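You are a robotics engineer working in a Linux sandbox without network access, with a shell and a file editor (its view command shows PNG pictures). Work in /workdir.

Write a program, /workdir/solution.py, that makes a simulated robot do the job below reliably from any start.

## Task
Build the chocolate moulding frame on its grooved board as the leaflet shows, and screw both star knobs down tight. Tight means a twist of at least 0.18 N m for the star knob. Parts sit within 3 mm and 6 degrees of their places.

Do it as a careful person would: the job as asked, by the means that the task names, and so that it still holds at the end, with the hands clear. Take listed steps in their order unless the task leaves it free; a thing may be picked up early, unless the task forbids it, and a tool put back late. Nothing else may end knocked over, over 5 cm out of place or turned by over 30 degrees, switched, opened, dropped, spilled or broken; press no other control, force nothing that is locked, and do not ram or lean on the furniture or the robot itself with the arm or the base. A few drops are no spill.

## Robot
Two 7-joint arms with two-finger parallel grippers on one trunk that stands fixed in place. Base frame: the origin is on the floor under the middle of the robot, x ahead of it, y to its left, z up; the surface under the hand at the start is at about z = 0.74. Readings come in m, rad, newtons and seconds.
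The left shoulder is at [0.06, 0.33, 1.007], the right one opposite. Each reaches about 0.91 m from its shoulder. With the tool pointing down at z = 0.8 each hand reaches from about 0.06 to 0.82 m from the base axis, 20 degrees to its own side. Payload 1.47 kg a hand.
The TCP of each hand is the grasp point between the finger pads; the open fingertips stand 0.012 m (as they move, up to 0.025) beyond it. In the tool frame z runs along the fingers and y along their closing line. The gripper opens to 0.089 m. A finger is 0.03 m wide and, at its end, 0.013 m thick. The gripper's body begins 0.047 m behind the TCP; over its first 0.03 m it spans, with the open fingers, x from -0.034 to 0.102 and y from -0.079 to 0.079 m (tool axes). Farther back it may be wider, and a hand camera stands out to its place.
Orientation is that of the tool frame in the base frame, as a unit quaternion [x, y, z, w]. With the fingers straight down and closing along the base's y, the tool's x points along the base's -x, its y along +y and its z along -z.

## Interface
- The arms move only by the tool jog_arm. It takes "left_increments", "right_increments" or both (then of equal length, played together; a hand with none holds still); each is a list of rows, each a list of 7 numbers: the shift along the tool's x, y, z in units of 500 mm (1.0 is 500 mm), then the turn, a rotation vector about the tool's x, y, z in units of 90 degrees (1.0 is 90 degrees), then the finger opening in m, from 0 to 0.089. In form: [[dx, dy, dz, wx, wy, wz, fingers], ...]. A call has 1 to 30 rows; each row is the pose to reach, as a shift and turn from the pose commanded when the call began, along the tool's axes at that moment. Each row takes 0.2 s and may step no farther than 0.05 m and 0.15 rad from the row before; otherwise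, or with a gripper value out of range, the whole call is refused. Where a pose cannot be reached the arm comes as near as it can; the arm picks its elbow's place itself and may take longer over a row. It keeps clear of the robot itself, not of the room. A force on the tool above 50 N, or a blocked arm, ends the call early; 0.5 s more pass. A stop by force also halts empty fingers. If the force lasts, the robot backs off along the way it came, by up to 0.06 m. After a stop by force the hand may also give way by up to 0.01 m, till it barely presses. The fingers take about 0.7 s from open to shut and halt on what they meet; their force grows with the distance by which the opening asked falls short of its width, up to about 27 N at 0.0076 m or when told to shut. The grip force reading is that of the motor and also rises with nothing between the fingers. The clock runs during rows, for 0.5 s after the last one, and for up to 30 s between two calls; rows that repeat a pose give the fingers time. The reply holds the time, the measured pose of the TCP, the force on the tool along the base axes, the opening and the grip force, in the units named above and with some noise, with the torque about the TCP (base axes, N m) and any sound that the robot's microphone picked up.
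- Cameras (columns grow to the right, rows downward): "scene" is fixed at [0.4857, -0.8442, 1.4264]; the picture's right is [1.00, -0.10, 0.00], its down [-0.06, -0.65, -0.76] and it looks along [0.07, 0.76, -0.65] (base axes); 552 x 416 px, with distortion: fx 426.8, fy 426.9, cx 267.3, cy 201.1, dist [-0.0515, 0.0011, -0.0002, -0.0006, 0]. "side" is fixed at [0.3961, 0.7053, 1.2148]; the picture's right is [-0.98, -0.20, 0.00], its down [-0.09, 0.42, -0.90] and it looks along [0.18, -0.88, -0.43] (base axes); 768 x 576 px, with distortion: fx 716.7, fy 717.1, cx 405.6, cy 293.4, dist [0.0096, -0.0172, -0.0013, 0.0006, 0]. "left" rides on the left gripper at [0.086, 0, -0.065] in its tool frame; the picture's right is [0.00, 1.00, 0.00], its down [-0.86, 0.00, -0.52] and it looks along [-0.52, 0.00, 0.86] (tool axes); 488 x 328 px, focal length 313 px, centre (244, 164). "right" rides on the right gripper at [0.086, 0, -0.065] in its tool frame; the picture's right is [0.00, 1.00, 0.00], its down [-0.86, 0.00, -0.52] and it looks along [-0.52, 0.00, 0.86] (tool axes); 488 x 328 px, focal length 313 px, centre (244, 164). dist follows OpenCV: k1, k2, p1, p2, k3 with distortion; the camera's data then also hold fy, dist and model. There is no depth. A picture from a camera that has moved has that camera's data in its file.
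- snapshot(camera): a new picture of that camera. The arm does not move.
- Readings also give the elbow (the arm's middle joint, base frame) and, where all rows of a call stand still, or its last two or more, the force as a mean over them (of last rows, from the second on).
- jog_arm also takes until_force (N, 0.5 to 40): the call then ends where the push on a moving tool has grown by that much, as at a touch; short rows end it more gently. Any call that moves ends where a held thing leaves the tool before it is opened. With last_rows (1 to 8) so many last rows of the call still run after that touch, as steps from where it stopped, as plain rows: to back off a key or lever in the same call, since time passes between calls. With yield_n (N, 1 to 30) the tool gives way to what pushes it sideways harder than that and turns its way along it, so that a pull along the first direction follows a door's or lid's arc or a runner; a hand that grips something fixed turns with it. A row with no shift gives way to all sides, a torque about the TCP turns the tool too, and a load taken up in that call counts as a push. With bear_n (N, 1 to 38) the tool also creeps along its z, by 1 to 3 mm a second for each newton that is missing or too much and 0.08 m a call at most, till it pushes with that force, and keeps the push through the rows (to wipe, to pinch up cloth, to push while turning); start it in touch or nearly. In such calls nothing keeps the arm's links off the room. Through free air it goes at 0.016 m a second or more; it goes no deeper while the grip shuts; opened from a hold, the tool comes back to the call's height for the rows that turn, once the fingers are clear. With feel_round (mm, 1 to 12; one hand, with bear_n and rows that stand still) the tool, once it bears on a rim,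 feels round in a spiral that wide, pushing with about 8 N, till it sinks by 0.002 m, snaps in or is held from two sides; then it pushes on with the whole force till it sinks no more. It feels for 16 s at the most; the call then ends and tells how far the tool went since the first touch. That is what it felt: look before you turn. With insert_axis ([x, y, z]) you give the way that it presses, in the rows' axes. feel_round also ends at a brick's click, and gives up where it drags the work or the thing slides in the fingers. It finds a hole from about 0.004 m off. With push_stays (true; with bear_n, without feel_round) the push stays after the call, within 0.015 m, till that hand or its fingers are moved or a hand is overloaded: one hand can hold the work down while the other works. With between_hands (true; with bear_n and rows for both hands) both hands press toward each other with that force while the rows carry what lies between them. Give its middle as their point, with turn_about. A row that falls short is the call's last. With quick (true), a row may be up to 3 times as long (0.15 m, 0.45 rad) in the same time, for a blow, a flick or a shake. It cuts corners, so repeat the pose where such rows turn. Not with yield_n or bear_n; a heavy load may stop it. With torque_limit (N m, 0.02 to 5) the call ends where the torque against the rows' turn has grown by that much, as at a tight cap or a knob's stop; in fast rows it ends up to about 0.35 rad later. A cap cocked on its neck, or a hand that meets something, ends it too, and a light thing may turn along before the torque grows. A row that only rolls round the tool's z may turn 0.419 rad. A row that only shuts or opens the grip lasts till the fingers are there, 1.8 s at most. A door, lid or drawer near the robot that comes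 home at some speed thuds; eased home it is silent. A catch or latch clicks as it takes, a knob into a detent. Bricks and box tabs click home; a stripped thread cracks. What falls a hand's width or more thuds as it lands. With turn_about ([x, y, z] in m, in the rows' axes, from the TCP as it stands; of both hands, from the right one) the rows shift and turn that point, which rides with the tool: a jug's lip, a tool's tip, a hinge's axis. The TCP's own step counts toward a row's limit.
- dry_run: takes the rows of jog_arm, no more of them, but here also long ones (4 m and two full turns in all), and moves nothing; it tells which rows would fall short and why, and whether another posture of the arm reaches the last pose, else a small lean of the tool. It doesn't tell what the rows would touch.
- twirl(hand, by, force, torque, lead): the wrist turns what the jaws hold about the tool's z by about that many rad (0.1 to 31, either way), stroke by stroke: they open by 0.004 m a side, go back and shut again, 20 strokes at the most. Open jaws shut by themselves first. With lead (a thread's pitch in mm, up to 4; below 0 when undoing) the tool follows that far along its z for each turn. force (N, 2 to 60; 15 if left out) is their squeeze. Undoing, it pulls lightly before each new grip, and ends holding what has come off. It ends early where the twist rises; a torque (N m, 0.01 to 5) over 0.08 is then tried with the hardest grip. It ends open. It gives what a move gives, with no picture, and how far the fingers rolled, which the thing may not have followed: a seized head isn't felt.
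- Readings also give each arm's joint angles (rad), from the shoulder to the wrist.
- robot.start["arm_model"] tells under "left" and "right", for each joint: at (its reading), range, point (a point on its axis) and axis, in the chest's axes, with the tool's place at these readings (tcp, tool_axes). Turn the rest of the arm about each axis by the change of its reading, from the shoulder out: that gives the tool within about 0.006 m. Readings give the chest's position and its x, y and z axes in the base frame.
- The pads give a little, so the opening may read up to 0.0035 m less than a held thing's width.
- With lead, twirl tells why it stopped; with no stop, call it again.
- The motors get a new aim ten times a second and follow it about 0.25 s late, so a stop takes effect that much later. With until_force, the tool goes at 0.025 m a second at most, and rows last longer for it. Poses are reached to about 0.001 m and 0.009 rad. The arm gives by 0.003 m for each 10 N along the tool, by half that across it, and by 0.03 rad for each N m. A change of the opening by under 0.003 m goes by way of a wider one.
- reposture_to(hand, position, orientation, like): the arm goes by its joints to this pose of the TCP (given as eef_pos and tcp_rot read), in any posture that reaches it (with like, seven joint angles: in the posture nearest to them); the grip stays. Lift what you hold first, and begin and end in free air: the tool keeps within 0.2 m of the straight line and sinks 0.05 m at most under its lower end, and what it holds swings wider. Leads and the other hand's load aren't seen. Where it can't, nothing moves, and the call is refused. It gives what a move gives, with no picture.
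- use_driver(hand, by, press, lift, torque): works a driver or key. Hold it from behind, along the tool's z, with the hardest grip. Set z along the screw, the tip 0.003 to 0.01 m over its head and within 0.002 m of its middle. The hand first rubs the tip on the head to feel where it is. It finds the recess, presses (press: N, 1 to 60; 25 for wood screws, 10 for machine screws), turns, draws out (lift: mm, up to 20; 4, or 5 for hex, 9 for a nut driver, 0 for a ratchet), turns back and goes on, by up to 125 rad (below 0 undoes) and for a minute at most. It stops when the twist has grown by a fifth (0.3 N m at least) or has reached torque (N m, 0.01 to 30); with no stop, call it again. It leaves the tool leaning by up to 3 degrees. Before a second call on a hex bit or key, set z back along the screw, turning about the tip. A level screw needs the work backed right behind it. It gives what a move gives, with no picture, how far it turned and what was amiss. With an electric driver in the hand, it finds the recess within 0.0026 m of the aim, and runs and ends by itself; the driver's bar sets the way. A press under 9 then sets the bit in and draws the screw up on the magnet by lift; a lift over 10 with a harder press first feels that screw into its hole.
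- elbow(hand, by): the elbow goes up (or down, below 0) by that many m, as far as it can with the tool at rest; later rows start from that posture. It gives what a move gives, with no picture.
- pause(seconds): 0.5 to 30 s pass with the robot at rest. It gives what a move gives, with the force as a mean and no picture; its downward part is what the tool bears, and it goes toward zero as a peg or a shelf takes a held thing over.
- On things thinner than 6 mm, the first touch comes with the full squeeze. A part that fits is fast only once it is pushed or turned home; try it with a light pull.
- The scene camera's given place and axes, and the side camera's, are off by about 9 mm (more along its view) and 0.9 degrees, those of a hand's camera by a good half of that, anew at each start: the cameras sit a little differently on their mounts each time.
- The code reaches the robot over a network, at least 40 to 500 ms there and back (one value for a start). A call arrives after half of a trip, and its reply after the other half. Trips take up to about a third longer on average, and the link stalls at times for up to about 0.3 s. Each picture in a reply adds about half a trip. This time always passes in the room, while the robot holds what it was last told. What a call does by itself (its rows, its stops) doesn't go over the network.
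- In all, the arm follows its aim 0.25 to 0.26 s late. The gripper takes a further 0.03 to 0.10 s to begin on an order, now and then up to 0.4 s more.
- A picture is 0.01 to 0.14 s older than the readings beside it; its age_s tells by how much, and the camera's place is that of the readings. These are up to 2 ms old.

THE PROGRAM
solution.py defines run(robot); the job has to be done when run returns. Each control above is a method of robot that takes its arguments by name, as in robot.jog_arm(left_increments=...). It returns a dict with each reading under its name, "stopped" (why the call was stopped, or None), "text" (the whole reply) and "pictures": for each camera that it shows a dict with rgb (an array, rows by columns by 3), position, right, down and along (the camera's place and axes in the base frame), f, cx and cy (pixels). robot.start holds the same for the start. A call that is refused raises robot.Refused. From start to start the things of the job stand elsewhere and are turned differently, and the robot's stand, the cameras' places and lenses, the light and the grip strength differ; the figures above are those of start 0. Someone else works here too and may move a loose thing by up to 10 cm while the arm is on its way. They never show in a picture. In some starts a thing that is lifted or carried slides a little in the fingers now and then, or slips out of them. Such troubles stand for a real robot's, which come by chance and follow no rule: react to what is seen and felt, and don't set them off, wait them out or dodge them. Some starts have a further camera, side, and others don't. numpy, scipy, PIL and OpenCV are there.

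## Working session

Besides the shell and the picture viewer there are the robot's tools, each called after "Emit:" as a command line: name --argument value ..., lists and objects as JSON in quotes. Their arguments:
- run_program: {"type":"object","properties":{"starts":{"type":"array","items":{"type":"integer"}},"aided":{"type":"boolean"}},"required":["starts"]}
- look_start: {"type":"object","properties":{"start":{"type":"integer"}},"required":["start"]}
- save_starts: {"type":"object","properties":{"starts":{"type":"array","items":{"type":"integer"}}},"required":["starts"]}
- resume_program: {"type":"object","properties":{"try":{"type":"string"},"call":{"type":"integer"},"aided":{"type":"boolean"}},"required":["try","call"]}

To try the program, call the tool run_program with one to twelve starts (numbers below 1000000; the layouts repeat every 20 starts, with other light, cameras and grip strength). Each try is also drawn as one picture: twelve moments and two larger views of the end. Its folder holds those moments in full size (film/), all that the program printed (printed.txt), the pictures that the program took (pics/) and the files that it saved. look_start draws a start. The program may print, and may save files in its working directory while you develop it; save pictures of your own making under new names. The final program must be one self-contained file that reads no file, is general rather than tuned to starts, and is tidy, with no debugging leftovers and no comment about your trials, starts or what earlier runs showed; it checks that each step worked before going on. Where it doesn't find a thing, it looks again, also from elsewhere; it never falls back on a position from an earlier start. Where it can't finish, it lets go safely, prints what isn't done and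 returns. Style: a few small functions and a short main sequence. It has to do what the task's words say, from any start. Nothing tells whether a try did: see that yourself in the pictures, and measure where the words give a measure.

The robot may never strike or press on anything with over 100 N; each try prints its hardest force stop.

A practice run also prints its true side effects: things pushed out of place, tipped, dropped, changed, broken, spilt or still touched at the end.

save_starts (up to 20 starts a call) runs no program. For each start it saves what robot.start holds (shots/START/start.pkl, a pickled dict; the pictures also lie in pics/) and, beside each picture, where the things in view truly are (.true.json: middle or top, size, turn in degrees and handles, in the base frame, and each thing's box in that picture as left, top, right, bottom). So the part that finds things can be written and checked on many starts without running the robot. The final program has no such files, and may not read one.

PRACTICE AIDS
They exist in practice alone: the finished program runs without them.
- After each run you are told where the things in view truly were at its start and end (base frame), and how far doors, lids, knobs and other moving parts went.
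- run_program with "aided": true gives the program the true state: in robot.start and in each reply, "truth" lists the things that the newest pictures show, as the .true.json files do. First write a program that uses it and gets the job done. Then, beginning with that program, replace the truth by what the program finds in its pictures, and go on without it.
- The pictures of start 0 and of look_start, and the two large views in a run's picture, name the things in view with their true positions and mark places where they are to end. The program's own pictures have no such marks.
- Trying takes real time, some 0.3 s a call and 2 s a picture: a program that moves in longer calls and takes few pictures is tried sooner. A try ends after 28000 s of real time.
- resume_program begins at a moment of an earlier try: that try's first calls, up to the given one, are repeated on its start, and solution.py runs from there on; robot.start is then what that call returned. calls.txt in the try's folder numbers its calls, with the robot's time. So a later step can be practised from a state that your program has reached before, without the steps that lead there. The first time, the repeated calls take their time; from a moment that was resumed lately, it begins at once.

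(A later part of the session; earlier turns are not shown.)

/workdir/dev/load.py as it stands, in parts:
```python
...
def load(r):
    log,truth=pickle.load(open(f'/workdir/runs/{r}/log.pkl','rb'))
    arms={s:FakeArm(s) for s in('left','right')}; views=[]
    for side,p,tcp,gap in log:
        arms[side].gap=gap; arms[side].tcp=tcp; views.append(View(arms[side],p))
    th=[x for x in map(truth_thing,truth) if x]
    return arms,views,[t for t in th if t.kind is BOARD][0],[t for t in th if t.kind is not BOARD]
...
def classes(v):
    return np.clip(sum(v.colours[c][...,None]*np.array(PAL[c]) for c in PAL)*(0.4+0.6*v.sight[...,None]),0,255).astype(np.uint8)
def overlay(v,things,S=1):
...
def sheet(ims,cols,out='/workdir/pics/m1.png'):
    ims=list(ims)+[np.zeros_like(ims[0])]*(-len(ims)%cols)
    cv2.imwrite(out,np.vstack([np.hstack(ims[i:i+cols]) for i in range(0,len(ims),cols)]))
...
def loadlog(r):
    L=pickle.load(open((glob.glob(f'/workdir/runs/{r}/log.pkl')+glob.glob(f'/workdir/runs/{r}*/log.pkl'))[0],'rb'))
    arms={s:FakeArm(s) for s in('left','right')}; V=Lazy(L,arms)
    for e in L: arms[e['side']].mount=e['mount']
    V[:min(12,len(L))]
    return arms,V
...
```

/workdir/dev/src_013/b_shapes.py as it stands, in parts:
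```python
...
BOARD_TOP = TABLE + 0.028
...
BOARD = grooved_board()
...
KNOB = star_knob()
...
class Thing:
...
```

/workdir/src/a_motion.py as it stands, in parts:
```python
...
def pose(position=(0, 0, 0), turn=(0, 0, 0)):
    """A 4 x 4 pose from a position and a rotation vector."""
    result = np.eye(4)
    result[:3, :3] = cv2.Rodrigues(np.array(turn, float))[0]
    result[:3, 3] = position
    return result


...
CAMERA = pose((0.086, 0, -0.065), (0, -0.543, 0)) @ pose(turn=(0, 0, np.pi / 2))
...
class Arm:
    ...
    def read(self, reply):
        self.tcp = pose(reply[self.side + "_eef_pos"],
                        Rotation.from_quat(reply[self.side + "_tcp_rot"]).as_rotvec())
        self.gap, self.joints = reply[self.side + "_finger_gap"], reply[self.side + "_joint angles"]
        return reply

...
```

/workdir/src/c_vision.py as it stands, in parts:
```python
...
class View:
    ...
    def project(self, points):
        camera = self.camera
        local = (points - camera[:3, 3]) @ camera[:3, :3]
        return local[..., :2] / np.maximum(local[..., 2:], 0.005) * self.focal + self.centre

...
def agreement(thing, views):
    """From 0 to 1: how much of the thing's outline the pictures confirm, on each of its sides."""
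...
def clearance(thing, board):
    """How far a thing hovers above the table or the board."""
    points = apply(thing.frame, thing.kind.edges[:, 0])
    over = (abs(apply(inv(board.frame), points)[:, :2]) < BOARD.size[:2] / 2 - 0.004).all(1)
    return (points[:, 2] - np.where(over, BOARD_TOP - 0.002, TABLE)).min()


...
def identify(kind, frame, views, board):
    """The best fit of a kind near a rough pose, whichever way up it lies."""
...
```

```bash
cd /workdir; cat src/f_main.py; cat dev/log.py; cat dev/exp6.py; cat dev/t15.py; cat dev/load.py; cat dev/sum.sh
```

```text
# ---------------------------------------------------------------- handling

TWIST = 0.3
THREAD_PITCH = 1.25
MEETING = (0.45, 0.0, 0.98)
NUDGES = 0.0012 * np.array([(0, 0, 0), (1, 0, 0), (-1, 0, 0), (0, 1, 0), (0, -1, 0), (2, 0, 0), (-2, 0, 0),
                            (1, 1, 0), (-1, -1, 0), (1, -1, 0), (-1, 1, 0), (0, 2, 0), (0, -2, 0)])


def close_on(part, grip):
    """Feel the way to a part and shut the fingers on it, if they get deep enough."""
    arm, start, goal = grip.arm, grip.arm.tcp, part.frame @ grip.leant
    if not arm.move(goal, step=0.004, until_force=6):
        arm.grip(grip.width + 0.005)
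        arm.move(goal, step=0.002, until_force=4)
    if distance(arm.tcp, goal) < 0.009:
        arm.grip(0.0)
        if abs(arm.gap - grip.width) < (0.006 if part.kind is KNOB else 0.003):
            arm.held = Thing(part.kind, pose((inv(arm.tcp) @ goal)[:3, 3] * (1, 0, 1)) @ inv(grip.hold))
            return
        arm.grip(max(grip.opening, arm.gap + 0.006))
    arm.move(start, step=0.008)
    raise Mishap(f"the fingers didn't get hold of the {part.kind.name}")


def grasp(bench, part, grip):
    """Take hold of a part after a last look at it; gives the way out."""
    arm = bench.use(grip.arm)
    arm.opening = grip.opening
    out = unit(np.cross((part.frame @ grip.leant)[:3, 1], np.cross(UP, (part.frame @ grip.leant)[:3, 1])))
    arm.travel(pose(0.05 * out) @ part.frame @ grip.leant)
    view, = bench.unhidden(part, [photo(arm, 0.6)])
    align(part, [view], NEAR, (6, 4, 2))
    if confirmed([(part, view)]) < 0.45:
        raise Mishap(f"the {part.kind.name} has been moved")
    arm.settle(pose(0.022 * out) @ part.frame @ grip.leant)
    close_on(part, grip)
    bench.loose.remove(part)
    return out


def lift(arm, out):
    if not arm.move(pose(0.03 * out) @ arm.tcp, step=0.005, until_force=15):
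        arm.release()
        raise Mishap("a part is caught and won't lift")


def fit_in_hand(held, tcp, view):
    """Where a picture shows the held part: as it was unless sagging between the pads fits clearly better."""
    best, was, closing = held.moved(tcp), tcp @ held.frame, abs(held.frame[1, :3])
    slack = np.r_[0.0005 + 0.005 * abs(was[2, :3]) * (1 - closing), 0.004 + 0.08 * closing]
    align(best, [view], np.minimum(slack, [0.001] * 3 + [0.005] * 3), (6, 4, 2))
    best.score = confirmed([(best, view)]) + 0.1
    for sag, pitch in product((0, 0.005), (0, -0.1, 0.1, -0.25, 0.25)):
        if best.score < 0.95:
            fit = held.moved(raised(tcp, -sag) @ pose(UP * 0.018, (0, pitch, 0)) @ pose(-UP * 0.018))
            align(fit, [view], slack, (10, 6, 4, 2))
            unlikely = 0.3 * np.linalg.norm(turn_of(inv(fit.frame) @ was)) + 20 * max((fit.frame - was)[2, 3], 0)
            fit.score = confirmed([(fit, view)]) - unlikely
            best = max(best, fit, key=lambda thing: thing.score)
    return best


def look_in_hand(arm):
    """See how the held part sits in the fingers by now; gives the picture without the part."""
    view = photo(arm, 0.5)
    part = fit_in_hand(arm.held, arm.tcp, view)
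    if part.score < 0.45:
        raise Mishap(f"the {part.kind.name} sits askew in the fingers")
    slide = inv(arm.tcp) @ part.frame @ inv(arm.held.frame)
    shift, pitch = (apply(slide, UP * 0.018) - UP * 0.018) * (1, 0, 1), turn_of(slide) * (0, 1, 0)
    shift *= np.linalg.norm(shift) > 0.002
    pitch *= np.linalg.norm(pitch) * part.kind.size[0] > 0.005
    arm.held = arm.held.moved(pose(UP * 0.018 + shift, pitch) @ pose(-UP * 0.018))
    return view.without(part.solids())


def put_aside(bench, arm):
    goal = free_spot(bench, bench.use(arm))
    arm.travel(raised(goal, 0.03))
    arm.move(raised(goal, -0.004), step=0.003, until_force=6)
    bench.loose.append(arm.held.moved(arm.tcp))
    arm.release()


def lower_in(arm, goal):
    """Lower the held part to its goal; where it catches on an edge, try a little to the side."""
    for nudge in NUDGES @ (goal @ arm.held.frame)[:3, :3].T:
        aim = pose(nudge) @ goal
        if nudge.any():
            arm.move(raised(aim, arm.tcp[2, 3] - goal[2, 3] + 0.003))
        arm.move(raised(aim, -0.006), step=0.003, until_force=8)
        if arm.tcp[2, 3] < goal[2, 3] + 0.0025:
            return
    if arm.tcp[2, 3] > goal[2, 3] + 0.006:
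        raise Mishap(f"the {arm.held.kind.name} won't go into its place")


def start_thread(arm, goal):
    """Feel the held knob onto its stud and turn it, jaws shut, until a light pull shows that it has caught."""
    middle = pose(arm.held.frame[:3, 3])
    for _ in range(3):
        arm.move(goal, step=0.003, until_force=4)
        arm.play([arm.tcp] * 3, bear_n=10, feel_round=4)
        for _ in range(2):
            arm.play([arm.tcp @ middle @ pose(turn=UP * 0.14 * k) @ inv(middle) for k in range(1, 15)], bear_n=8)
        before = arm.tcp
        arm.move(raised(before, 0.012), step=0.002, until_force=4)
        if distance(arm.tcp, before) < 0.006:
            return
        arm.settle(raised(goal, 0.017))
    raise Mishap("the star knob doesn't catch on its thread")


def insert(bench, arm, seat):
    """Carry the held part to its seat and lower it in; False if this grip doesn't serve."""
    for height, last in ((0.075, False), (seat.drop + 0.01, False), (seat.drop + 0.007, True)):
        goal = seat_pose(arm, inv(arm.held.frame), bench.seated(seat), arm.tcp)
        if goal is None or (seat.kind is KNOB and goal[2, 2] > -0.995):
            return False
        if last:
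            arm.settle(raised(goal, height))
        else:
            arm.travel(raised(goal, height))
            if not bench.unmoved(look_in_hand(arm)):
                raise Mishap("the board has been moved")
    if seat.kind is KNOB:
        start_thread(arm, goal)
    else:
        lower_in(arm, goal)
    return True


def twist_reached(stop):
    """The twist that twirl's reason for stopping tells of."""
    figure = re.search(r"([0-9.]+) N m", stop)
    return float(figure[1]) if figure else TWIST * ("torque" in stop)


def screw_down(arm):
    """Turn the gripped knob until it is tight."""
    arm.held, twist = None, 0.0
    for _ in range(6):
        stop = arm.read(arm.robot.twirl(hand=arm.side, by=25, lead=THREAD_PITCH, torque=TWIST))["stopped"]
        twist = twist_reached(stop or "")
        if stop and not 0 < twist < 0.25:
            break
    arm.release()
    if twist < 0.2:
        raise Mishap("the star knob didn't come tight")


def hand_over(bench, giver):
    """Pass the held part to the other hand, which takes it a quarter turn nearer to its top."""
    taker, = (arm for arm in bench.arms if arm is not giver)
    kind, upright = giver.held.kind, giver.held.frame
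    facing = inv(upright) @ FINGERS_DOWN
    side = max((quarter @ turn for quarter in QUARTERS for turn in kind.turns),
               key=lambda turn: np.trace(inv(turn) @ facing))
    tilt = pose(MEETING, (-giver.sign * np.pi / 4, 0, 0))
    turn = max(kind.turns[::-1], key=lambda turn: round((tilt @ turn @ inv(side))[1, 2] * taker.sign, 1))
    giver.travel(pose(MEETING) @ turn @ inv(side) @ inv(upright))
    giver.travel(tilt @ turn @ inv(side) @ inv(upright))
    look_in_hand(giver)
    part = giver.held.moved(giver.tcp)
    taken = side @ inv(turn) @ QUARTERS[giver.sign] @ turn @ kind.turns[1]
    apart = 0.085 - abs(inv(giver.held.frame)[0, 3])
    hold, _ = hold_on(kind, taken, next(offset for offset in kind.offsets + (apart,) if offset >= max(apart, 0.02)))
    width = section(kind, taken)[0]
    taker.opening = width + 0.022
    taker.travel(part.frame @ hold @ pose(-UP * 0.12))
    taker.settle(part.frame @ hold @ pose(-UP * 0.03))
    close_on(part, Grip(taker, hold, hold, width, taker.opening))
    giver.held = None
    giver.grip(giver.gap + 0.02)
    giver.move(giver.tcp @ pose(-UP * 0.1), step=0.015)
    bench.use(taker).travel(pose(MEETING) @ turn @ kind.turns[1] @ inv(taken) @ hold)
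    return taker


def carry(bench, arm, seat):
    """Bring the held part into the seat, or else to the table; True if it got to the seat."""
    kind = arm.held.kind
    while kind is not KNOB and arm.held.frame[2, 2] > -0.6:
        arm = hand_over(bench, arm)
    if kind is not seat.kind or any(map(bench.on_board, bench.loose)) or not insert(bench, arm, seat):
        put_aside(bench, arm)
        return False
    if kind is KNOB:
        screw_down(arm)
    else:
        arm.release()
    return True


def advance(bench, seat, chance):
    """Bring one part to the seat, or one move nearer to it."""
    part = bench.next_part(seat)
    if seat.kind is not KNOB and bench.sits(part, seat):
        bench.loose.remove(part)
        bench.filled.append(seat)
        return
    fallen = part.kind is KNOB and not part.upright()
    grip = righting_grip(bench, part, chance) if fallen else choose_grip(bench, part, seat, chance)
    way_out = grasp(bench, part, grip)
    if bench.on_stud(part, seat):
        screw_down(grip.arm)
    else:
        lift(grip.arm, way_out)
        if not carry(bench, grip.arm, seat):
            return
    if not bench.holds(seat):
        raise Mishap(f"the {seat.kind.name} is not home in its place")
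    bench.filled.append(seat)


def free_hands(bench):
    for arm in bench.arms:
        if arm.held:
            put_aside(bench, arm)


def build(bench):
    """Fill the seats in the leaflet's order; after a mishap, free the hands and look at everything anew."""
    random, mishaps, lost = np.random.default_rng(0), [], True
    for _ in range(80):
        if not bench.empty():
            return
        seat = bench.empty()[0]
        if mishaps.count(seat) > 5:
            break
        try:
            if lost:
                free_hands(bench)
                bench.survey()
                lost = False
            else:
                advance(bench, seat, lambda: 0.3 * mishaps.count(seat) * random.random())
        except Mishap as why:
            print(f"{why}; looking again")
            mishaps.append(seat)
            lost = True
    raise Stuck("the tries are used up")


def withdraw(bench):
    """Put down whatever is still held and take the hands clear of the work."""
    for arm in bench.arms:
        try:
            if arm.held:
                put_aside(bench, arm)
            arm.travel(arm.home)
        except (Mishap, Stuck, arm.robot.Refused) as why:
            print(f"The {arm.side} hand stays where it is: {why}.")


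def run(robot):
    bench = Bench(robot)
    try:
        for arm in bench.arms:
            arm.unfold()
        build(bench)
        print("The frame is built and both star knobs are tight.")
    except (Mishap, Stuck, robot.Refused) as why:
        print(f"Stopped: {why}. Not done:", ", ".join(seat.kind.name for seat in bench.empty()))
    withdraw(bench)


# ======== dev logging (never part of the final file)
import pickle, time, traceback
_run = run
def run(robot):
    np.set_printoptions(precision=1, suppress=True, linewidth=200)
    G = globals(); S = dict(truth=[], t=0, n=0, calls=0); LOG = []
    KINDS = {k.name: k for k in (CROSS_SLAT, END_SLAT, DIVIDING_RAIL, SIDE_RAIL, CLAMP_BAR, KNOB)}
    def tthing(t):
        if t['name'] == 'grooved board': return Thing(BOARD, pose([*t['centre'][:2], BOARD_TOP], UP*np.radians(t['yaw'])))
        if t['name'] not in KINDS: return None
        return Thing(KINDS[t['name']], pose(t['centre'], UP*np.radians(t['yaw']+(90 if t['name'] == 'clamp bar' else 0)))@pose(turn=(np.radians(t['tilt']), 0, 0)))
    def vs(u):
        m = [x for x in map(tthing, S['truth']) if x and x.kind is u.kind]
        if not m: return ''
        t = min(m, key=lambda t: distance(t.frame, u.frame))
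        d = (u.frame[:3, 3]-t.frame[:3, 3])@pose(turn=UP*yaw_of(u.frame))[:3, :3]*1000
        y = (np.degrees(yaw_of(u.frame)-yaw_of(t.frame))+90) % 180-90
        return f"err{d} yaw{y:.1f} tilt{np.degrees(np.arccos(min(u.frame[2,2],1))):.1f}/{np.degrees(np.arccos(min(t.frame[2,2],1))):.1f}"
    def say(*a): print(f"[{S['t']:.0f}s c{S['calls']} p{S['n']}]", *a)
    _read = Arm.read
    def read(self, reply):
        S['t'] = reply.get('time', 0); S['calls'] += 'text' in reply and reply is not robot.start; S['reply'] = reply
        if reply.get('stopped') and not any(w in reply['stopped'] for w in ('as much as was asked', 'sank and bears', 'rose to the torque')): say('STOP', reply['stopped'][:160])
        if reply.get('sound') or reply.get('sounds') or 'sound' in reply.get('text', '') and reply is not robot.start: say('SOUND', [l for l in reply['text'].split('\n') if 'sound' in l])
        return _read(self, reply)
    Arm.read = read
    CL = open('moves.txt', 'w'); _play = Arm.play
    def play(self, poses, **o):
        try: return _play(self, poses, **o)
        finally:
            e = inv(self.tcp)@poses[-1]; r = S['reply']
            if o.get('until_force') and 'lower_in' in [f.name for f in traceback.extract_stack()]: S.setdefault('li', []).append(round(float(self.tcp[2, 3]-poses[-1][2, 3])*1000-6, 1))
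            print(S['calls'], self.side[0], len(poses), '/'.join(f.name for f in traceback.extract_stack()[-5:-1]), np.round(self.tcp[:3, 3]*1000).astype(int), 'err %.1f %.3f' % (np.linalg.norm(e[:3, 3])*1000, np.linalg.norm(turn_of(e))),
                  'tw %.2f st %.3f' % (self.angles(self.tcp)[0]-self.heading(self.tcp), self.stretch(self.tcp)), [round(j, 2) for j in r[self.side+'_joint angles']], r[self.side+'_wrist_force'], 'gap %.1f' % (self.gap*1000), o or '', (r['stopped'] or '')[:70], file=CL, flush=True)
    Arm.play = play
    def photo_(arm, scale=1.0):
        r = robot.snapshot(camera=arm.side); S['truth'] = r.get('truth') or []; S['n'] += 1; S['calls'] += 1
        p = r['pictures'][arm.side]
        LOG.append(dict(side=arm.side, call=S['calls'], pic={k: v for k, v in p.items() if k != 'rgb'}, rgb=cv2.imencode('.png', p['rgb'])[1], tcp=arm.tcp, gap=arm.gap, mount=arm.mount, truth=S['truth'], scale=scale,
                        held=(arm.held.kind.name, arm.held.frame) if arm.held else None, why=[f.name for f in traceback.extract_stack()[-9:-1]]))
        return View(arm, p, scale)
    G['photo'] = photo_
    def wrap(owner, name, after):
        f = getattr(owner, name) if owner else G[name]
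        def g(*a, **k):
            r = f(*a, **k); after(r, *a); return r
        if owner: setattr(owner, name, g)
        else: G[name] = g
    def surveyed(r, b):
        say('survey board', round(b.board.score, 2), vs(b.board), [np.r_[a.mount[:3, 3], turn_of(a.mount)]*1000 for a in b.arms])
        print('     ', '; '.join(f"{t.kind.name} {t.score:.2f} {np.round(t.frame[:3,3]*1000).astype(int)}{'' if t.upright() else ' LYING'}" for t in b.loose))
    wrap(Bench, 'survey', surveyed)
    wrap(Bench, 'inspect', lambda r, b, p: say('inspect', r.kind.name, round(r.score, 2), vs(r)))
    wrap(Bench, 'refit_board', lambda r, b, v: say('  board', round(b.board.score, 2), vs(b.board)))
    def sat(r, b, t, seat):
        if distance(t.frame, b.seated(seat).frame) < 0.03: say('  sits', r, round(t.score, 2), (inv(b.seated(seat).frame)@t.frame)[:3, 3]*1000, vs(t), '| seat', vs(b.seated(seat)))
    wrap(Bench, 'sits', sat)
    wrap(None, 'choose_grip', lambda g, b, p, s, c: say('  grip', g.arm.side, 'hold', inv(g.hold)[:3, 3]*1000, 'pitch %.2f lean %.2f open %.0f' % (np.arccos(min(abs(g.hold[2, 2]), 1)), np.linalg.norm(turn_of(inv(g.hold)@g.leant)), g.opening*1000)))
    _conf = confirmed
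    def conf(pairs, *a):
        r = _conf(pairs, *a); things = pairs[0]; who = traceback.extract_stack()[-2].name
        if who == 'grasp': say('  hover', round(r, 2), vs(things[0]))
        elif who == 'fit_in_hand': S.setdefault('ih', []).append(round(float(r), 2))
        else: S.setdefault('bu', []).append(round(float(r), 2))
        return r
    G['confirmed'] = conf
    _lih = look_in_hand
    def lih(arm):
        before = arm.held.frame; S['ih'] = []
        try: return _lih(arm)
        finally:
            d = arm.held.frame@inv(before)
            say('  in hand', S['ih'][0], max(S['ih']), 'moved', (arm.held.frame-before)[:3, 3]*1000, 'pitch %.1f' % np.degrees(turn_of(d)[1]), vs(arm.held.moved(arm.tcp)))
    G['look_in_hand'] = lih
    def bu(r, *a): say('  board seen', S.pop('bu', None)) if not r or min(S.get('bu', [1])) < 0.7 else S.pop('bu', None)
    wrap(Bench, 'unmoved', bu)
    wrap(None, 'close_on', lambda r, p, g: say('  shut gap %.1f off' % (g.arm.gap*1000), (inv(p.frame@g.leant)@g.arm.tcp)[:3, 3]*1000))
    wrap(Arm, 'unfold', lambda r, a: say('  unfold', a.side, np.round(a.joints, 2).tolist()) if S['t'] > 20 else 0)
    wrap(None, 'insert', lambda r, b, arm, seat: say('  inserted', r, 'part at', (inv(b.seated(seat).frame)@arm.tcp@arm.held.frame)[:3, 3]*1000, S.pop('li', None)) if arm.held else 0)
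    wrap(None, 'righting_grip', lambda g, b, p, c: say('  righting', g.arm.side, 'tool z', (p.frame@g.hold)[:3, 2]*10, 'open %.0f crowd %.1f' % (g.opening*1000, crowding(p.frame@g.hold, g.opening, b.obstacles(p)))))
    wrap(None, 'put_aside', lambda r, b, arm: say('  put aside', b.loose[-1].frame[:3, 3]*1000))
    wrap(None, 'hand_over', lambda r, b, arm: say('  handed over to', r.side, S['reply'][r.side+'_joint angles']))
    _tw = robot.twirl
    class R:
        def __getattr__(s, n): return getattr(robot, n)
        def twirl(s, **k):
            r = _tw(**k); say('  twirl', k.get('by'), r['stopped'], [l for l in r['text'].split('\n') if 'roll' in l or 'turn' in l][:2], 'z %.1f' % (r[k['hand']+'_eef_pos'][2]*1000)); return r
    t0 = time.time()
    try: (EXPERIMENT if 'EXPERIMENT' in G and (robot.start['time'] > 50 or 'ALWAYS' in G) else _run)(R())
    except Exception: traceback.print_exc(file=__import__('sys').stdout)
    say('end, real', round(time.time()-t0), 'cpu', round(time.process_time()))
    pickle.dump(LOG, open('log.pkl', 'wb'))
    print(' '*1500)
ALWAYS = 1
def EXPERIMENT(robot):
    """build ten seats, then topple a knob on purpose and let the program recover"""
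    c = [t for t in robot.start['truth'] if t['name'] == 'grooved board'][0]['centre']
    mode = next((m for k, m in MODES if np.hypot(c[0]-k[0], c[1]-k[1]) < 0.002), None)
    if mode is None: return _run(robot)
    bench = Bench(robot)
    for arm in bench.arms: arm.unfold()
    knobs = SEATS[10:]; del SEATS[10:]
    build(bench); SEATS.extend(knobs); bench.survey(); seat = knobs[0]
    def drop_in_cell(arm):
        level = resting(arm); part = arm.held.moved(level)
        place = apply(bench.board.frame, (0.027, 0.034, 0.03))
        level = pose(place-part.frame[:3, 3]*(1, 1, 0)-UP*part.lowest())@level
        tcp = next(t for t in (pose(place, UP*a)@pose(-place)@level for a in np.arange(0, 6.3, 0.4)) if arm.reaches(t))
        arm.travel(raised(tcp, 0.03)); arm.move(raised(tcp, 0.004), step=0.003, until_force=6); arm.release()
    part = bench.next_part(seat)
    if mode == 'cell':
        grip = choose_grip(bench, part, seat, lambda: 0); lift(grip.arm, grasp(bench, part, grip)); drop_in_cell(grip.arm)
    else:
        G = globals(); _resting = resting
        G['resting'] = lambda arm: tool_pose((0, 0, 0), arm.angles(arm.tcp)[0]) @ pose(turn=(0, 0.98, 0))
        arm = bench.arms[1]
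        hold = next(h for h in (hold_on(KNOB, t, 0, -0.3)[0] for t in KNOB.turns) if arm.reaches(part.frame@h))
        lift(arm, grasp(bench, part, Grip(arm, hold, hold, 0.031, 0.046))); put_aside(bench, arm)
        part = bench.inspect(bench.loose[-1]); axis = part.frame[:3, 2]; print('axis', axis*10)
        tcp = pose(apply(part.frame, UP*0.005), UP*np.arctan2(axis[1], axis[0])) @ pose(turn=(0, -0.4, 0)) @ FINGERS_DOWN @ pose(-UP*0.021)
        arm = next((a for a in bench.arms[::-1] if a.reaches(tcp)), arm); hold = inv(part.frame)@tcp
        lift(arm, grasp(bench, part, Grip(arm, hold, hold, 0.034, 0.05)))
        if mode == 'flipcell': drop_in_cell(arm)
        else: put_aside(bench, arm)
        G['resting'] = _resting
    print('SABOTAGED', mode, [(t['centre'], t['tilt']) for t in robot.snapshot(camera='scene')['truth'] if t['name'] == 'star knob'])
    try: build(bench); print('built')
    except (Mishap, Stuck) as why: print('Stopped', why)
    withdraw(bench)
# replay knob inspections / seat checks
exec(open('dev/load.py').read())
for r in sys.argv[1:]:
    arms,V=loadlog(r); out=[]; i=0
    while i<len(V)-1:
        e=V.L[i]
        if 'around' not in e['why']: i+=1; continue
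        T=[x for x in map(truth_thing,e['truth']+V.L[i+1]['truth']) if x]; c=e['tcp']@CAMERA; c2=V.L[i+1]['tcp']@CAMERA
        span_=0.19+0.25*0.036; p=c[:3,3]+span_*c[:3,2]
        if np.linalg.norm(p-c2[:3,3]-span_*c2[:3,2])<0.012:
            b=[t for t in T if t.kind is BOARD]; b=b[0] if b else Thing(BOARD,pose((5,5,BOARD_TOP)))
            k=[t for t in T if t.kind is KNOB and np.linalg.norm(t.frame[:3,3]-p)<0.025]
            u=identify(KNOB,pose(p),V[i:i+2],b)
            out.append(f"{'H' if 'holds' in e['why'] else 'i'}{u.score:.2f}"+(f"{np.round((u.frame-k[0].frame)[:3,3]*1000).astype(int)}"+('' if abs(u.frame[2,2]-k[0].frame[2,2])<.02 else f" cos {u.frame[2,2]:.2f}/{k[0].frame[2,2]:.2f}") if k else ' FALSE'))
        i+=2
    print(r,' | '.join(out))
import pickle,glob,time,sys
for f in sorted(glob.glob('/workdir/src/*.py')): exec(compile(open(f).read(),f,'exec'))
np.set_printoptions(precision=2,suppress=True,linewidth=200)
class FakeArm:
    def __init__(s,side): s.side=side; s.mount=np.eye(4); s.gap=0.089; s.tints=[]
KINDS={k.name:k for k in (CROSS_SLAT,END_SLAT,DIVIDING_RAIL,SIDE_RAIL,CLAMP_BAR,KNOB)}
DATA=['007_start1','007_start17','007_start3','007_start13','006_start4','006_start15']
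def truth_thing(t):
    if t['name']=='grooved board': return Thing(BOARD,pose([*t['centre'][:2],BOARD_TOP],UP*np.radians(t['yaw'])))
    if t['name'] not in KINDS: return None
    return Thing(KINDS[t['name']],pose(t['centre'],UP*np.radians(t['yaw']+(90 if t['name']=='clamp bar' else 0)))@pose(turn=(np.radians(t['tilt']),0,0)))
def load(r):
    log,truth=pickle.load(open(f'/workdir/runs/{r}/log.pkl','rb'))
    arms={s:FakeArm(s) for s in('left','right')}; views=[]
    for side,p,tcp,gap in log:
        arms[side].gap=gap; arms[side].tcp=tcp; views.append(View(arms[side],p))
    th=[x for x in map(truth_thing,truth) if x]
    return arms,views,[t for t in th if t.kind is BOARD][0],[t for t in th if t.kind is not BOARD]
PAL=dict(table=(200,80,0),board=(0,110,255),pale=(0,255,255),dark=(0,0,200),metal=(255,255,255),black=(0,200,0))
def classes(v):
    return np.clip(sum(v.colours[c][...,None]*np.array(PAL[c]) for c in PAL)*(0.4+0.6*v.sight[...,None]),0,255).astype(np.uint8)
def overlay(v,things,S=1):
    im=cv2.resize(v.rgb[...,::-1].astype(np.uint8),None,fx=S,fy=S,interpolation=cv2.INTER_CUBIC)
    for t in things:
        rows,px,n,ok=find_edges(t,v,2)
        if not len(rows): continue
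        q=v.project(apply(t.frame,rows[:,0])); e=abs(((q-px)*n).sum(1))
        for p,o in zip(q,ok&(e<1.3)):
            cv2.circle(im,tuple(np.round((p+0.5)*S-0.5).astype(int).tolist()),S//2,(0,255,0) if o else (255,0,255),-1)
    return im
def sheet(ims,cols,out='/workdir/pics/m1.png'):
    ims=list(ims)+[np.zeros_like(ims[0])]*(-len(ims)%cols)
    cv2.imwrite(out,np.vstack([np.hstack(ims[i:i+cols]) for i in range(0,len(ims),cols)]))
def diff(t,u):
    d=inv(u.frame)@t.frame
    if d[0,0]<0 and t.kind is not KNOB: d=d@pose(turn=UP*np.pi)
    return np.r_[d[:3,3]*1000,np.degrees(turn_of(d))]
class Lazy:
    def __init__(s,L,arms): s.L,s.arms,s.c=L,arms,{}
    def __len__(s): return len(s.L)
    def __iter__(s): return (s[i] for i in range(len(s)))
    def __getitem__(s,i):
        if isinstance(i,slice): return [s[k] for k in range(len(s))[i]]
        i%=len(s)
        if i not in s.c:
            e=s.L[i]; a=s.arms[e['side']]; a.gap=e['gap']; a.tcp=e['tcp']; p=dict(e['pic'],rgb=cv2.imdecode(e['rgb'],1))
            v=View(a,p,e['scale']); v.e=e; v.pic=p; v.truth=[x for x in map(truth_thing,e['truth']) if x]; s.c[i]=v
            if len(s.c)>30: s.c.pop(next(iter(s.c)))
        return s.c[i]
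def loadlog(r):
    L=pickle.load(open((glob.glob(f'/workdir/runs/{r}/log.pkl')+glob.glob(f'/workdir/runs/{r}*/log.pkl'))[0],'rb'))
    arms={s:FakeArm(s) for s in('left','right')}; V=Lazy(L,arms)
    for e in L: arms[e['side']].mount=e['mount']
    V[:min(12,len(L))]
    return arms,V
def aimed(v,kind=None):
    c=v.camera
    return min([t for t in v.truth if t.kind is not BOARD and kind in (None,t.kind)],key=lambda t:np.linalg.norm(np.cross(t.frame[:3,3]-c[:3,3],c[:3,2])))
for d in runs/$1_start*; do echo "== $d $(grep -c . $d/printed.txt) lines"; grep "looking again\|STOP\|SOUND\|put aside\|Stopped\|built\|SABOT\|Traceback\|Error\|handed\|stays\|end, real" $d/printed.txt | grep -v "rose to the torque" | cut -c1-${2:-130}; done
```

```bash
cd /workdir; export OMP_NUM_THREADS=1 OPENBLAS_NUM_THREADS=1; bash dev/sum.sh 017 160; python3 dev/t15.py 017_start2 017_start11 017_start7 017_start8; tail -22 runs/017_start11/printed.txt | cut -c1-220
```

```text
== runs/017_start11 125 lines
[800s c418 p111]   put aside [ 444.6 -287.3  757.6]
Traceback (most recent call last):
[821s c428 p113] end, real 968 cpu 40
== runs/017_start12 144 lines
no cross slat is in sight; looking again
the fingers didn't get hold of the side rail; looking again
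The frame is built and both star knobs are tight.
[1250s c516 p141] end, real 1659 cpu 69
== runs/017_start13 136 lines
the star knob has been moved; looking again
The frame is built and both star knobs are tight.
[1191s c500 p125] end, real 1607 cpu 50
== runs/017_start14 120 lines
The frame is built and both star knobs are tight.
[1193s c428 p104] end, real 1564 cpu 38
== runs/017_start15 122 lines
The frame is built and both star knobs are tight.
[1134s c417 p104] end, real 1501 cpu 41
== runs/017_start2 151 lines
the end slat slipped out of the fingers; looking again
the side rail slipped out of the fingers; looking again
[650s c319 p95] STOP stopped in row 1 (right hand): the held thing left the tool; the commanded pose is now the measured one
the right hand met something on its way; looking again
[1050s c514 p153]   put aside [ 462.9 -331.5  756.7]
Traceback (most recent call last):
[1072s c524 p155] end, real 1197 cpu 57
== runs/017_start7 127 lines
[773s c409 p111] STOP stopped in row 10 (right hand): the held thing left the tool; the commanded pose is now the measured one
Traceback (most recent call last):
[773s c409 p111] end, real 910 cpu 41
== runs/017_start8 126 lines
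Traceback (most recent call last):
[900s c454 p111] end, real 1047 cpu 39
017_start2 i0.14 FALSE | i0.93[0 0 0] | i0.57[0 0 0] cos 0.40/0.44
017_start11 i0.20 FALSE | i0.84[0 0 0] | i0.61[ 0  1 -1] cos 0.39/0.45
017_start7 i0.14 FALSE | i0.78[ 1  1 -1]
017_start8 i0.34 FALSE | i0.84[0 0 0]
[724s c386 p106]   sits True 0.87 [ 0.6 -1.4 -0.3] err[ 0.4 -1.  -0.5] yaw-0.6 tilt0.9/0.0 | seat err[-0.2  0.4 -0.2] yaw-0.6 tilt0.0/0.0
[738s c390 p106]   unfold left [0.17, 0.02, -0.43, 1.87, 0.01, 1.25, -1.0]
[744s c394 p108]   board 0.7 err[ 0.8  0.5 -0.3] yaw0.4 tilt0.0/0.0
[744s c394 p108] survey board 0.7 err[ 0.8  0.5 -0.3] yaw0.4 tilt0.0/0.0 [array([-3.1, -3.8,  2.9, -6.2, -4.5, -5.6]), array([  4.1,  -0.6,   0.9,  -1.7, -11.3,  -5.2])]
      star knob 0.97 [ 722 -349  751]; star knob 0.95 [ 548 -465  750]
[762s c403 p110] inspect star knob 0.86 err[-0.2  0.6  1.9] yaw-9.8 tilt0.0/0.0
[770s c407 p111]   hover 0.69 err[-1.2  0.6  1.5] yaw-9.8 tilt0.0/0.0
[776s c410 p111]   shut gap 33.3 off [0.8 0.2 0.2]
[800s c418 p111]   put aside [ 444.6 -287.3  757.6]
Traceback (most recent call last):
  File "solution.py", line 1347, in run
    try: (EXPERIMENT if 'EXPERIMENT' in G and (robot.start['time'] > 50 or 'ALWAYS' in G) else _run)(R())
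         ~~~~~~~~~~~~~~~~~~~~~~~~~~~~~~~~~~~~~~~~~~~~~~~~~~~~~~~~~~~~~~~~~~~~~~~~~~~~~~~~~~~~~~~~~~~^^^^^
  File "solution.py", line 1377, in EXPERIMENT
    part = bench.inspect(bench.loose[-1]); axis = part.frame[:3, 2]; print('axis', axis*10)
  File "solution.py", line 1304, in g
    r = f(*a, **k); after(r, *a); return r
  File "solution.py", line 843, in inspect
    raise Mishap(f"the {part.kind.name} is not where it was seen")
<run_path>.Mishap: the star knob is not where it was seen
[821s c428 p113] end, real 968 cpu 40
                                                                                                                                                                                                                            
```

```bash
cd /workdir; export OMP_NUM_THREADS=1 OPENBLAS_NUM_THREADS=1; cat > dev/t16.py <<'E'
exec(open('dev/load.py').read())
ims=[]
for r in ('017_start2','017_start11'):
    arms,V=loadlog(r)
    idx=[i for i,e in enumerate(V.L) if 'around' in e['why']]
    for pair in (idx[-4:-2], idx[-2:]):
        vs=[V[i] for i in pair]
        c=vs[0].e['tcp']@CAMERA; p=c[:3,3]+(0.19+0.25*0.036)*c[:3,2]
        b=[t for v in vs for t in v.truth if t.kind is BOARD]; b=b[0] if b else Thing(BOARD,pose((5,5,BOARD_TOP)))
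        u=identify(KNOB,pose(p),vs,b)
        print(r,u.score,agreement(u,vs),clearance(u,b),u.frame[:3,2],[t for t in vs[0].e['truth'] if t['name']=='star knob'])
        for v in vs:
            S=5; q=v.project(u.frame[:3,3]).astype(int)
            for im in (overlay(v,[],S),overlay(v,[u],S),cv2.resize(classes(v),None,fx=S,fy=S)):
                ims.append(cv2.resize(im[max((q[1]-50)*S,0):(q[1]+50)*S,(q[0]-50)*S:(q[0]+50)*S],(250,250),interpolation=cv2.INTER_AREA))
sheet(ims,6)
E
python3 dev/t16.py; tail -8 runs/017_start8/printed.txt | cut -c1-200
```

```text
017_start2 0.9339561784699434 0.9339561784699434 -0.0003094640390635117 [-0. -0.  1.] [{'name': 'star knob', 'centre': [0.673, -0.337, 0.752], 'size': [0.036, 0.031, 0.024], 'yaw': -62.0, 'tilt': 0, 'foot_top_z': [0.74, 0.764]}, {'name': 'star knob', 'centre': [0.631, -0.398, 0.752], 'size': [0.036, 0.031, 0.024], 'yaw': 92.0, 'tilt': 0, 'foot_top_z': [0.74, 0.764]}]
017_start2 0.5722936309273414 0.6220582944862406 -0.0027778497242602063 [ 0.64 -0.66  0.4 ] [{'name': 'star knob', 'centre': [0.454, -0.335, 0.753], 'size': [0.036, 0.031, 0.024], 'yaw': -137.0, 'tilt': 64, 'foot_top_z': [0.734, 0.773]}, {'name': 'star knob', 'centre': [0.631, -0.398, 0.752], 'size': [0.036, 0.031, 0.024], 'yaw': 92.0, 'tilt': 0, 'foot_top_z': [0.74, 0.764]}]
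017_start11 0.8422790287453149 0.8422790287453149 -0.00019399290095512 [0. 0. 1.] [{'name': 'star knob', 'centre': [0.722, -0.349, 0.752], 'size': [0.036, 0.031, 0.024], 'yaw': 70.0, 'tilt': 0, 'foot_top_z': [0.74, 0.764]}, {'name': 'star knob', 'centre': [0.548, -0.465, 0.752], 'size': [0.036, 0.031, 0.024], 'yaw': 21.0, 'tilt': 0, 'foot_top_z': [0.74, 0.764]}]
017_start11 0.6133578494079625 0.6739477780040791 -0.004086113062963914 [ 0.62 -0.68  0.39] [{'name': 'star knob', 'centre': [0.434, -0.289, 0.753], 'size': [0.036, 0.031, 0.024], 'yaw': 6.0, 'tilt': 63, 'foot_top_z': [0.727, 0.779]}, {'name': 'star knob', 'centre': [0.548, -0.465, 0.752], 'size': [0.036, 0.031, 0.024], 'yaw': 21.0, 'tilt': 0, 'foot_top_z': [0.74, 0.764]}]
  File "solution.py", line 1370, in EXPERIMENT
    grip = choose_grip(bench, part, seat, lambda: 0); lift(grip.arm, grasp(bench, part, grip)); drop_in_cell(grip.arm)
                                                                     ~~~~~^^^^^^^^^^^^^^^^^^^
  File "solution.py", line 1025, in grasp
    raise Mishap(f"the {part.kind.name} has been moved")
<run_path>.Mishap: the star knob has been moved
[900s c454 p111] end, real 1047 cpu 39
                                                                                                                                                                                                        
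```

View /workdir/pics/m1.png

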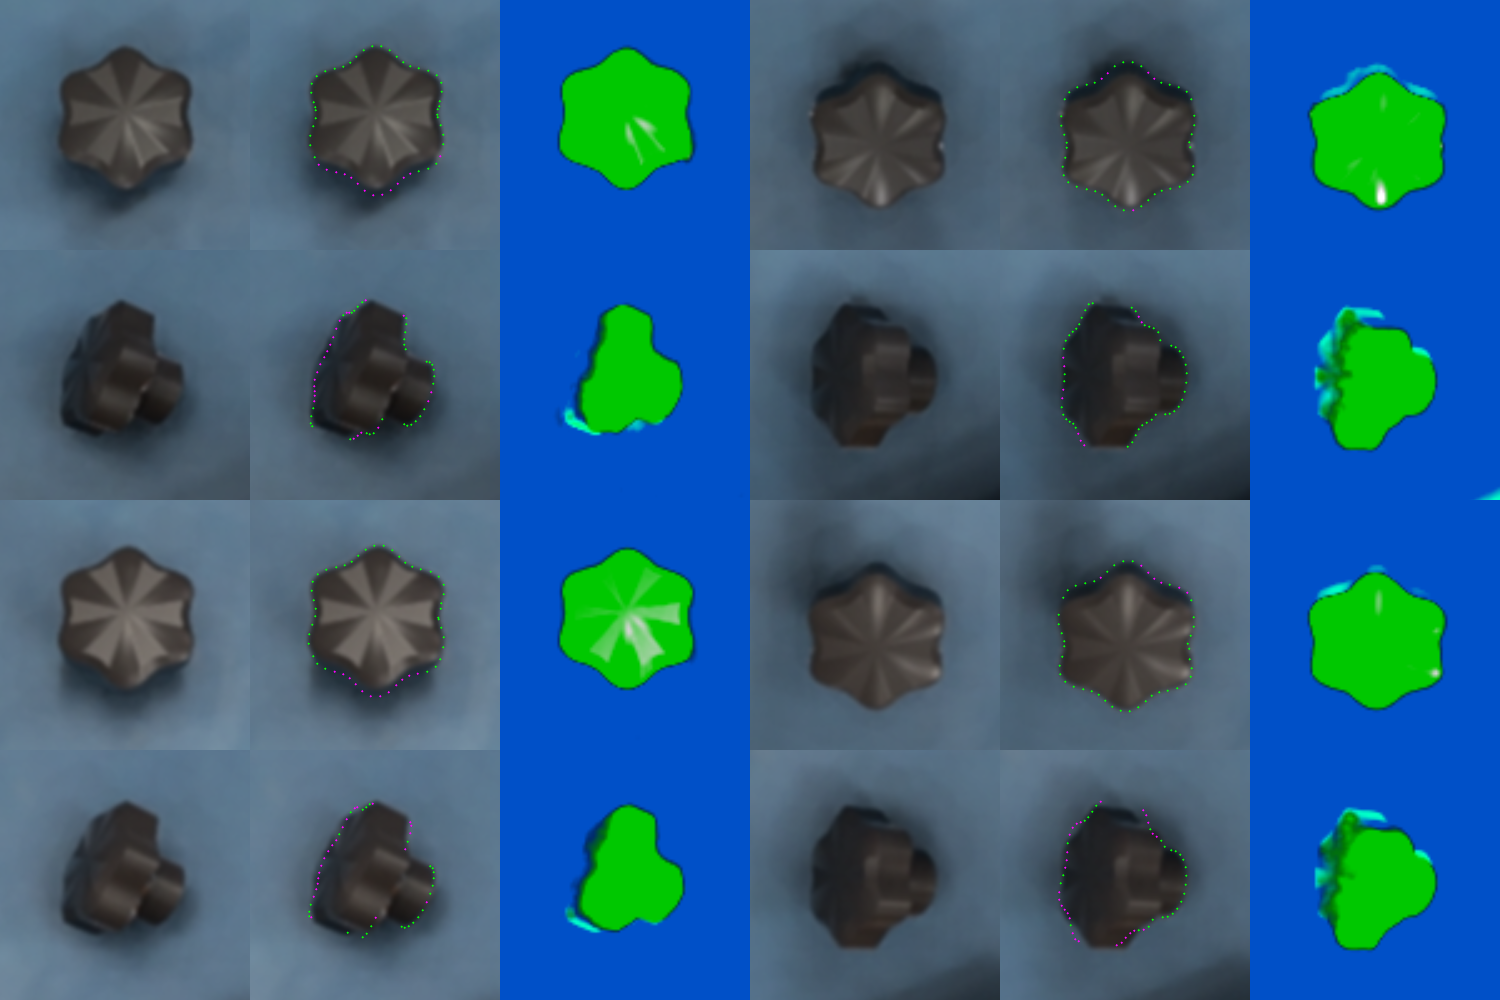

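```bash
cd /workdir; grep -h -A3 "inspect star knob" runs/01[57]_start*/printed.txt | grep "inspect star\|shut gap" | cut -c1-110
```

```text
[933s c538 p152] inspect star knob 0.9 err[ 0.3 -0.6 -0.2] yaw0.5 tilt0.9/0.0
[948s c546 p153]   shut gap 30.7 off [ 0.7  0.7 -0.9]
[1153s c574 p159] inspect star knob 0.87 err[ 0.7  0.6 -0.1] yaw60.2 tilt0.3/0.0
[1170s c582 p160]   shut gap 30.8 off [1.5 0.4 0.2]
[927s c470 p128] inspect star knob 0.87 err[-0.1 -0.2 -0.4] yaw-59.6 tilt1.0/0.0
[951s c481 p129]   shut gap 30.8 off [-0.4 -0.7 -0.2]
[1165s c514 p135] inspect star knob 0.91 err[-0.1  0.2 -0. ] yaw0.3 tilt3.3/0.0
[1182s c521 p136]   shut gap 31.0 off [-1.2  1.3 -2. ]
[600s c352 p92] inspect star knob 0.93 err[-0.4  0.3 -0.3] yaw0.1 tilt0.4/0.0
[616s c361 p93]   shut gap 30.5 off [0.2 0.7 1. ]
[848s c395 p99] inspect star knob 0.87 err[ 0.2  0.3 -0.5] yaw59.8 tilt0.7/0.0
[861s c402 p100]   shut gap 30.8 off [-0.9 -0.2 -1.3]
[657s c369 p92] inspect star knob 0.95 err[ 0.2 -0.4 -0.4] yaw-59.3 tilt3.3/0.0
[670s c377 p93]   shut gap 31.0 off [-0.3 -0.2 -0.1]
[943s c443 p113] inspect star knob 0.82 err[0.  0.1 0. ] yaw59.8 tilt1.2/0.0
[959s c450 p114]   shut gap 30.7 off [-0.8 -0.1  0.7]
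[1056s c508 p134] inspect star knob 0.91 err[ 0.3 -0.1 -0.5] yaw-59.7 tilt1.1/0.0
[1071s c516 p135]   shut gap 31.0 off [-0.5 -0.5 -0.8]
[1168s c575 p155] inspect star knob 0.91 err[0.3 0.2 0.1] yaw0.7 tilt0.3/0.0
[1183s c584 p156]   shut gap 30.9 off [0.1 0.6 0.7]
[1283s c643 p176] inspect star knob 0.87 err[-0.4  0.3  0.1] yaw59.5 tilt1.3/0.0
[1298s c650 p177]   shut gap 30.9 off [ 0.1 -0.2 -0.6]
[1409s c711 p197] inspect star knob 0.91 err[-0.2  0.3 -0.7] yaw60.1 tilt0.3/0.0
[1428s c720 p198]   shut gap 30.7 off [-0.1  0.9  0.3]
[732s c399 p107] inspect star knob 0.95 err[-0.  -0.3  0.2] yaw59.8 tilt0.8/0.0
[745s c407 p108]   shut gap 31.6 off [0.3 0.5 0.2]
[976s c444 p114] inspect star knob 0.93 err[ 0.6 -0.5 -0.9] yaw-60.4 tilt0.6/0.0
[989s c451 p115]   shut gap 30.7 off [-1.2 -0.1 -1.2]
[653s c347 p92] inspect star knob 0.95 err[ 0.1  0.3 -0.6] yaw-60.2 tilt0.6/0.0
[670s c357 p93]   shut gap 30.6 off [-0.7  1.3 -0.5]
[885s c388 p99] inspect star knob 0.86 err[0.4 0.1 0. ] yaw0.0 tilt1.4/0.0
[900s c397 p100]   shut gap 31.0 off [ 0.3  1.6 -0.5]
[762s c403 p110] inspect star knob 0.86 err[-0.2  0.6  1.9] yaw-9.8 tilt0.0/0.0
[776s c410 p111]   shut gap 33.3 off [0.8 0.2 0.2]
[774s c437 p129] inspect star knob 0.87 err[0.6 0.1 0. ] yaw0.0 tilt0.0/0.0
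[797s c449 p130]   shut gap 31.0 off [ 0.1 -0.5 -0.2]
[1029s c485 p136] inspect star knob 0.87 err[ 0.4 -0.4  0. ] yaw0.1 tilt0.0/0.0
[1048s c493 p137]   shut gap 30.8 off [-0.7 -0.3 -0. ]
[621s c359 p92] inspect star knob 0.92 err[-0.3 -0.1 -0.1] yaw-0.0 tilt0.0/0.0
[726s c419 p113] inspect star knob 0.93 err[-0.2  0.   0.2] yaw60.7 tilt0.0/0.0
[746s c430 p114]   shut gap 31.0 off [-0.1 -0.2 -0.8]
[974s c465 p120] inspect star knob 0.94 err[ 0.2 -0.4 -0. ] yaw0.2 tilt0.0/0.0
[989s c475 p121]   shut gap 30.7 off [-0.4  0.3  0. ]
[727s c357 p92] inspect star knob 0.91 err[0.  0.2 0.6] yaw0.4 tilt0.0/0.0
[745s c364 p93]   shut gap 30.8 off [-0.2  0.3  0.5]
[971s c396 p99] inspect star knob 0.94 err[ 0.3  0.6 -0.4] yaw-60.1 tilt0.0/0.0
[990s c404 p100]   shut gap 30.9 off [-1.  -0.5  1.2]
[683s c348 p92] inspect star knob 0.95 err[-0.7 -0.2 -0.5] yaw-59.6 tilt0.0/0.0
[700s c355 p93]   shut gap 30.6 off [ 0.2  0.4 -0.8]
[915s c386 p99] inspect star knob 0.95 err[0.1 0.4 0.5] yaw0.3 tilt0.0/0.0
[934s c395 p100]   shut gap 30.6 off [-0.4  0.  -0.2]
[1008s c499 p152] inspect star knob 0.93 err[ 0.   0.1 -0.3] yaw-59.9 tilt0.0/0.0
[1024s c506 p153]   shut gap 31.2 off [-0.7  0.7  1.4]
[744s c397 p110] inspect star knob 0.78 err[ 1.   0.2 -0.5] yaw-60.5 tilt0.0/0.0
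[758s c404 p111]   shut gap 31.1 off [0.1 0.  1.3]
[887s c449 p110] inspect star knob 0.83 err[-0.1  0.4 -0. ] yaw59.4 tilt0.0/0.0
```

```bash
cd /workdir; export OMP_NUM_THREADS=1 OPENBLAS_NUM_THREADS=1; grep -l "righting" runs/*/printed.txt; grep -h -B2 -A8 "righting" runs/*/printed.txt | cut -c1-150 | head -70; ls runs; cat dev/exp5.py; python3 dev/t15.py 015_start23 015_start19 016_start17
```

```text
002_start4
003_start4
004_start4
005_start17
006_start1
006_start15
006_start17
006_start4
007_start1
007_start13
007_start17
007_start3
008_start6
009_start1
009_start17
010_start6
011_start0
011_start4
011_start6
012_start0
012_start1
012_start10
012_start17
012_start3
012_start5
013_start1
013_start10
013_start17
013_start19
013_start3
013_start9
014_start17
014_start3
015_start1
015_start19
015_start20
015_start23
015_start25
015_start37
016_start17
017_start11
017_start12
017_start13
017_start14
017_start15
017_start2
017_start7
017_start8
def EXPERIMENT(robot):
    """resumed with empty hands: set mounts, board and filled seats, then go on building"""
    bench = Bench(robot)
    for arm, m in zip(bench.arms, MOUNTS):
        arm.mount = pose(np.array(m[:3])/1000, np.array(m[3:])/1000); arm.travel(arm.home); arm.unfold()
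    t = [t for t in robot.snapshot(camera='scene')['truth'] if t['name'] == 'grooved board'][0]
    bench.board = Thing(BOARD, pose([*t['centre'][:2], BOARD_TOP], UP*np.radians(t['yaw'] % 180)))
    bench.filled = SEATS[:FILLED]
    try: build(bench); print('built')
    except (Mishap, Stuck) as why: print('Stopped', why)
    withdraw(bench)
015_start23 i0.95[0 0 0] | i0.83[0 0 0] | i0.94[0 0 0] | i0.91[0 0 0] | i0.89[-1  0  0] | i0.91[ 0  0 -1]
015_start19 i0.87[0 0 0] | H0.82[-1 -1  0] | i0.88[0 0 0] | H0.77[ 0 -1 -1]
016_start17 H0.79[ 0  0 -1] | i0.21 FALSE | i0.93[-1  1  0] | H0.72[0 0 0]
```

```bash
cd /workdir; grep -h "slipped\|left the tool\|askew" runs/01[0-7]*/printed.txt | cut -c1-110 | sed 's/\[.*\]//' | sort | uniq -c
```

```text
      1     raise Mishap(f"the {name} slipped out of the fingers")
      1  STOP stopped in row 1 (right hand): the held thing left the tool; the commanded pose is now th
      1  STOP stopped in row 10 (right hand): the held thing left the tool; the commanded pose is now 
      1  STOP stopped in row 4 (right hand): the held thing left the tool; the commanded pose is now t
      1  STOP stopped in row 4 (right hand): the held thing left the tool; the commanded pose is now th
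      1  STOP stopped in row 7 (right hand): the held thing left the tool; the commanded pose is now th
      1  STOP stopped in row 8 (right hand): the held thing left the tool; the commanded pose is now th
      1 <run_path>.Mishap: the star knob slipped out of the fingers
      1 the dividing rail sits askew in the fingers; looking again
      1 the end slat slipped out of the fingers; looking again
      5 the side rail slipped out of the fingers; looking again
      1 the star knob sits askew in the fingers; looking again
      1 the star knob slipped out of the fingers; looking again
```

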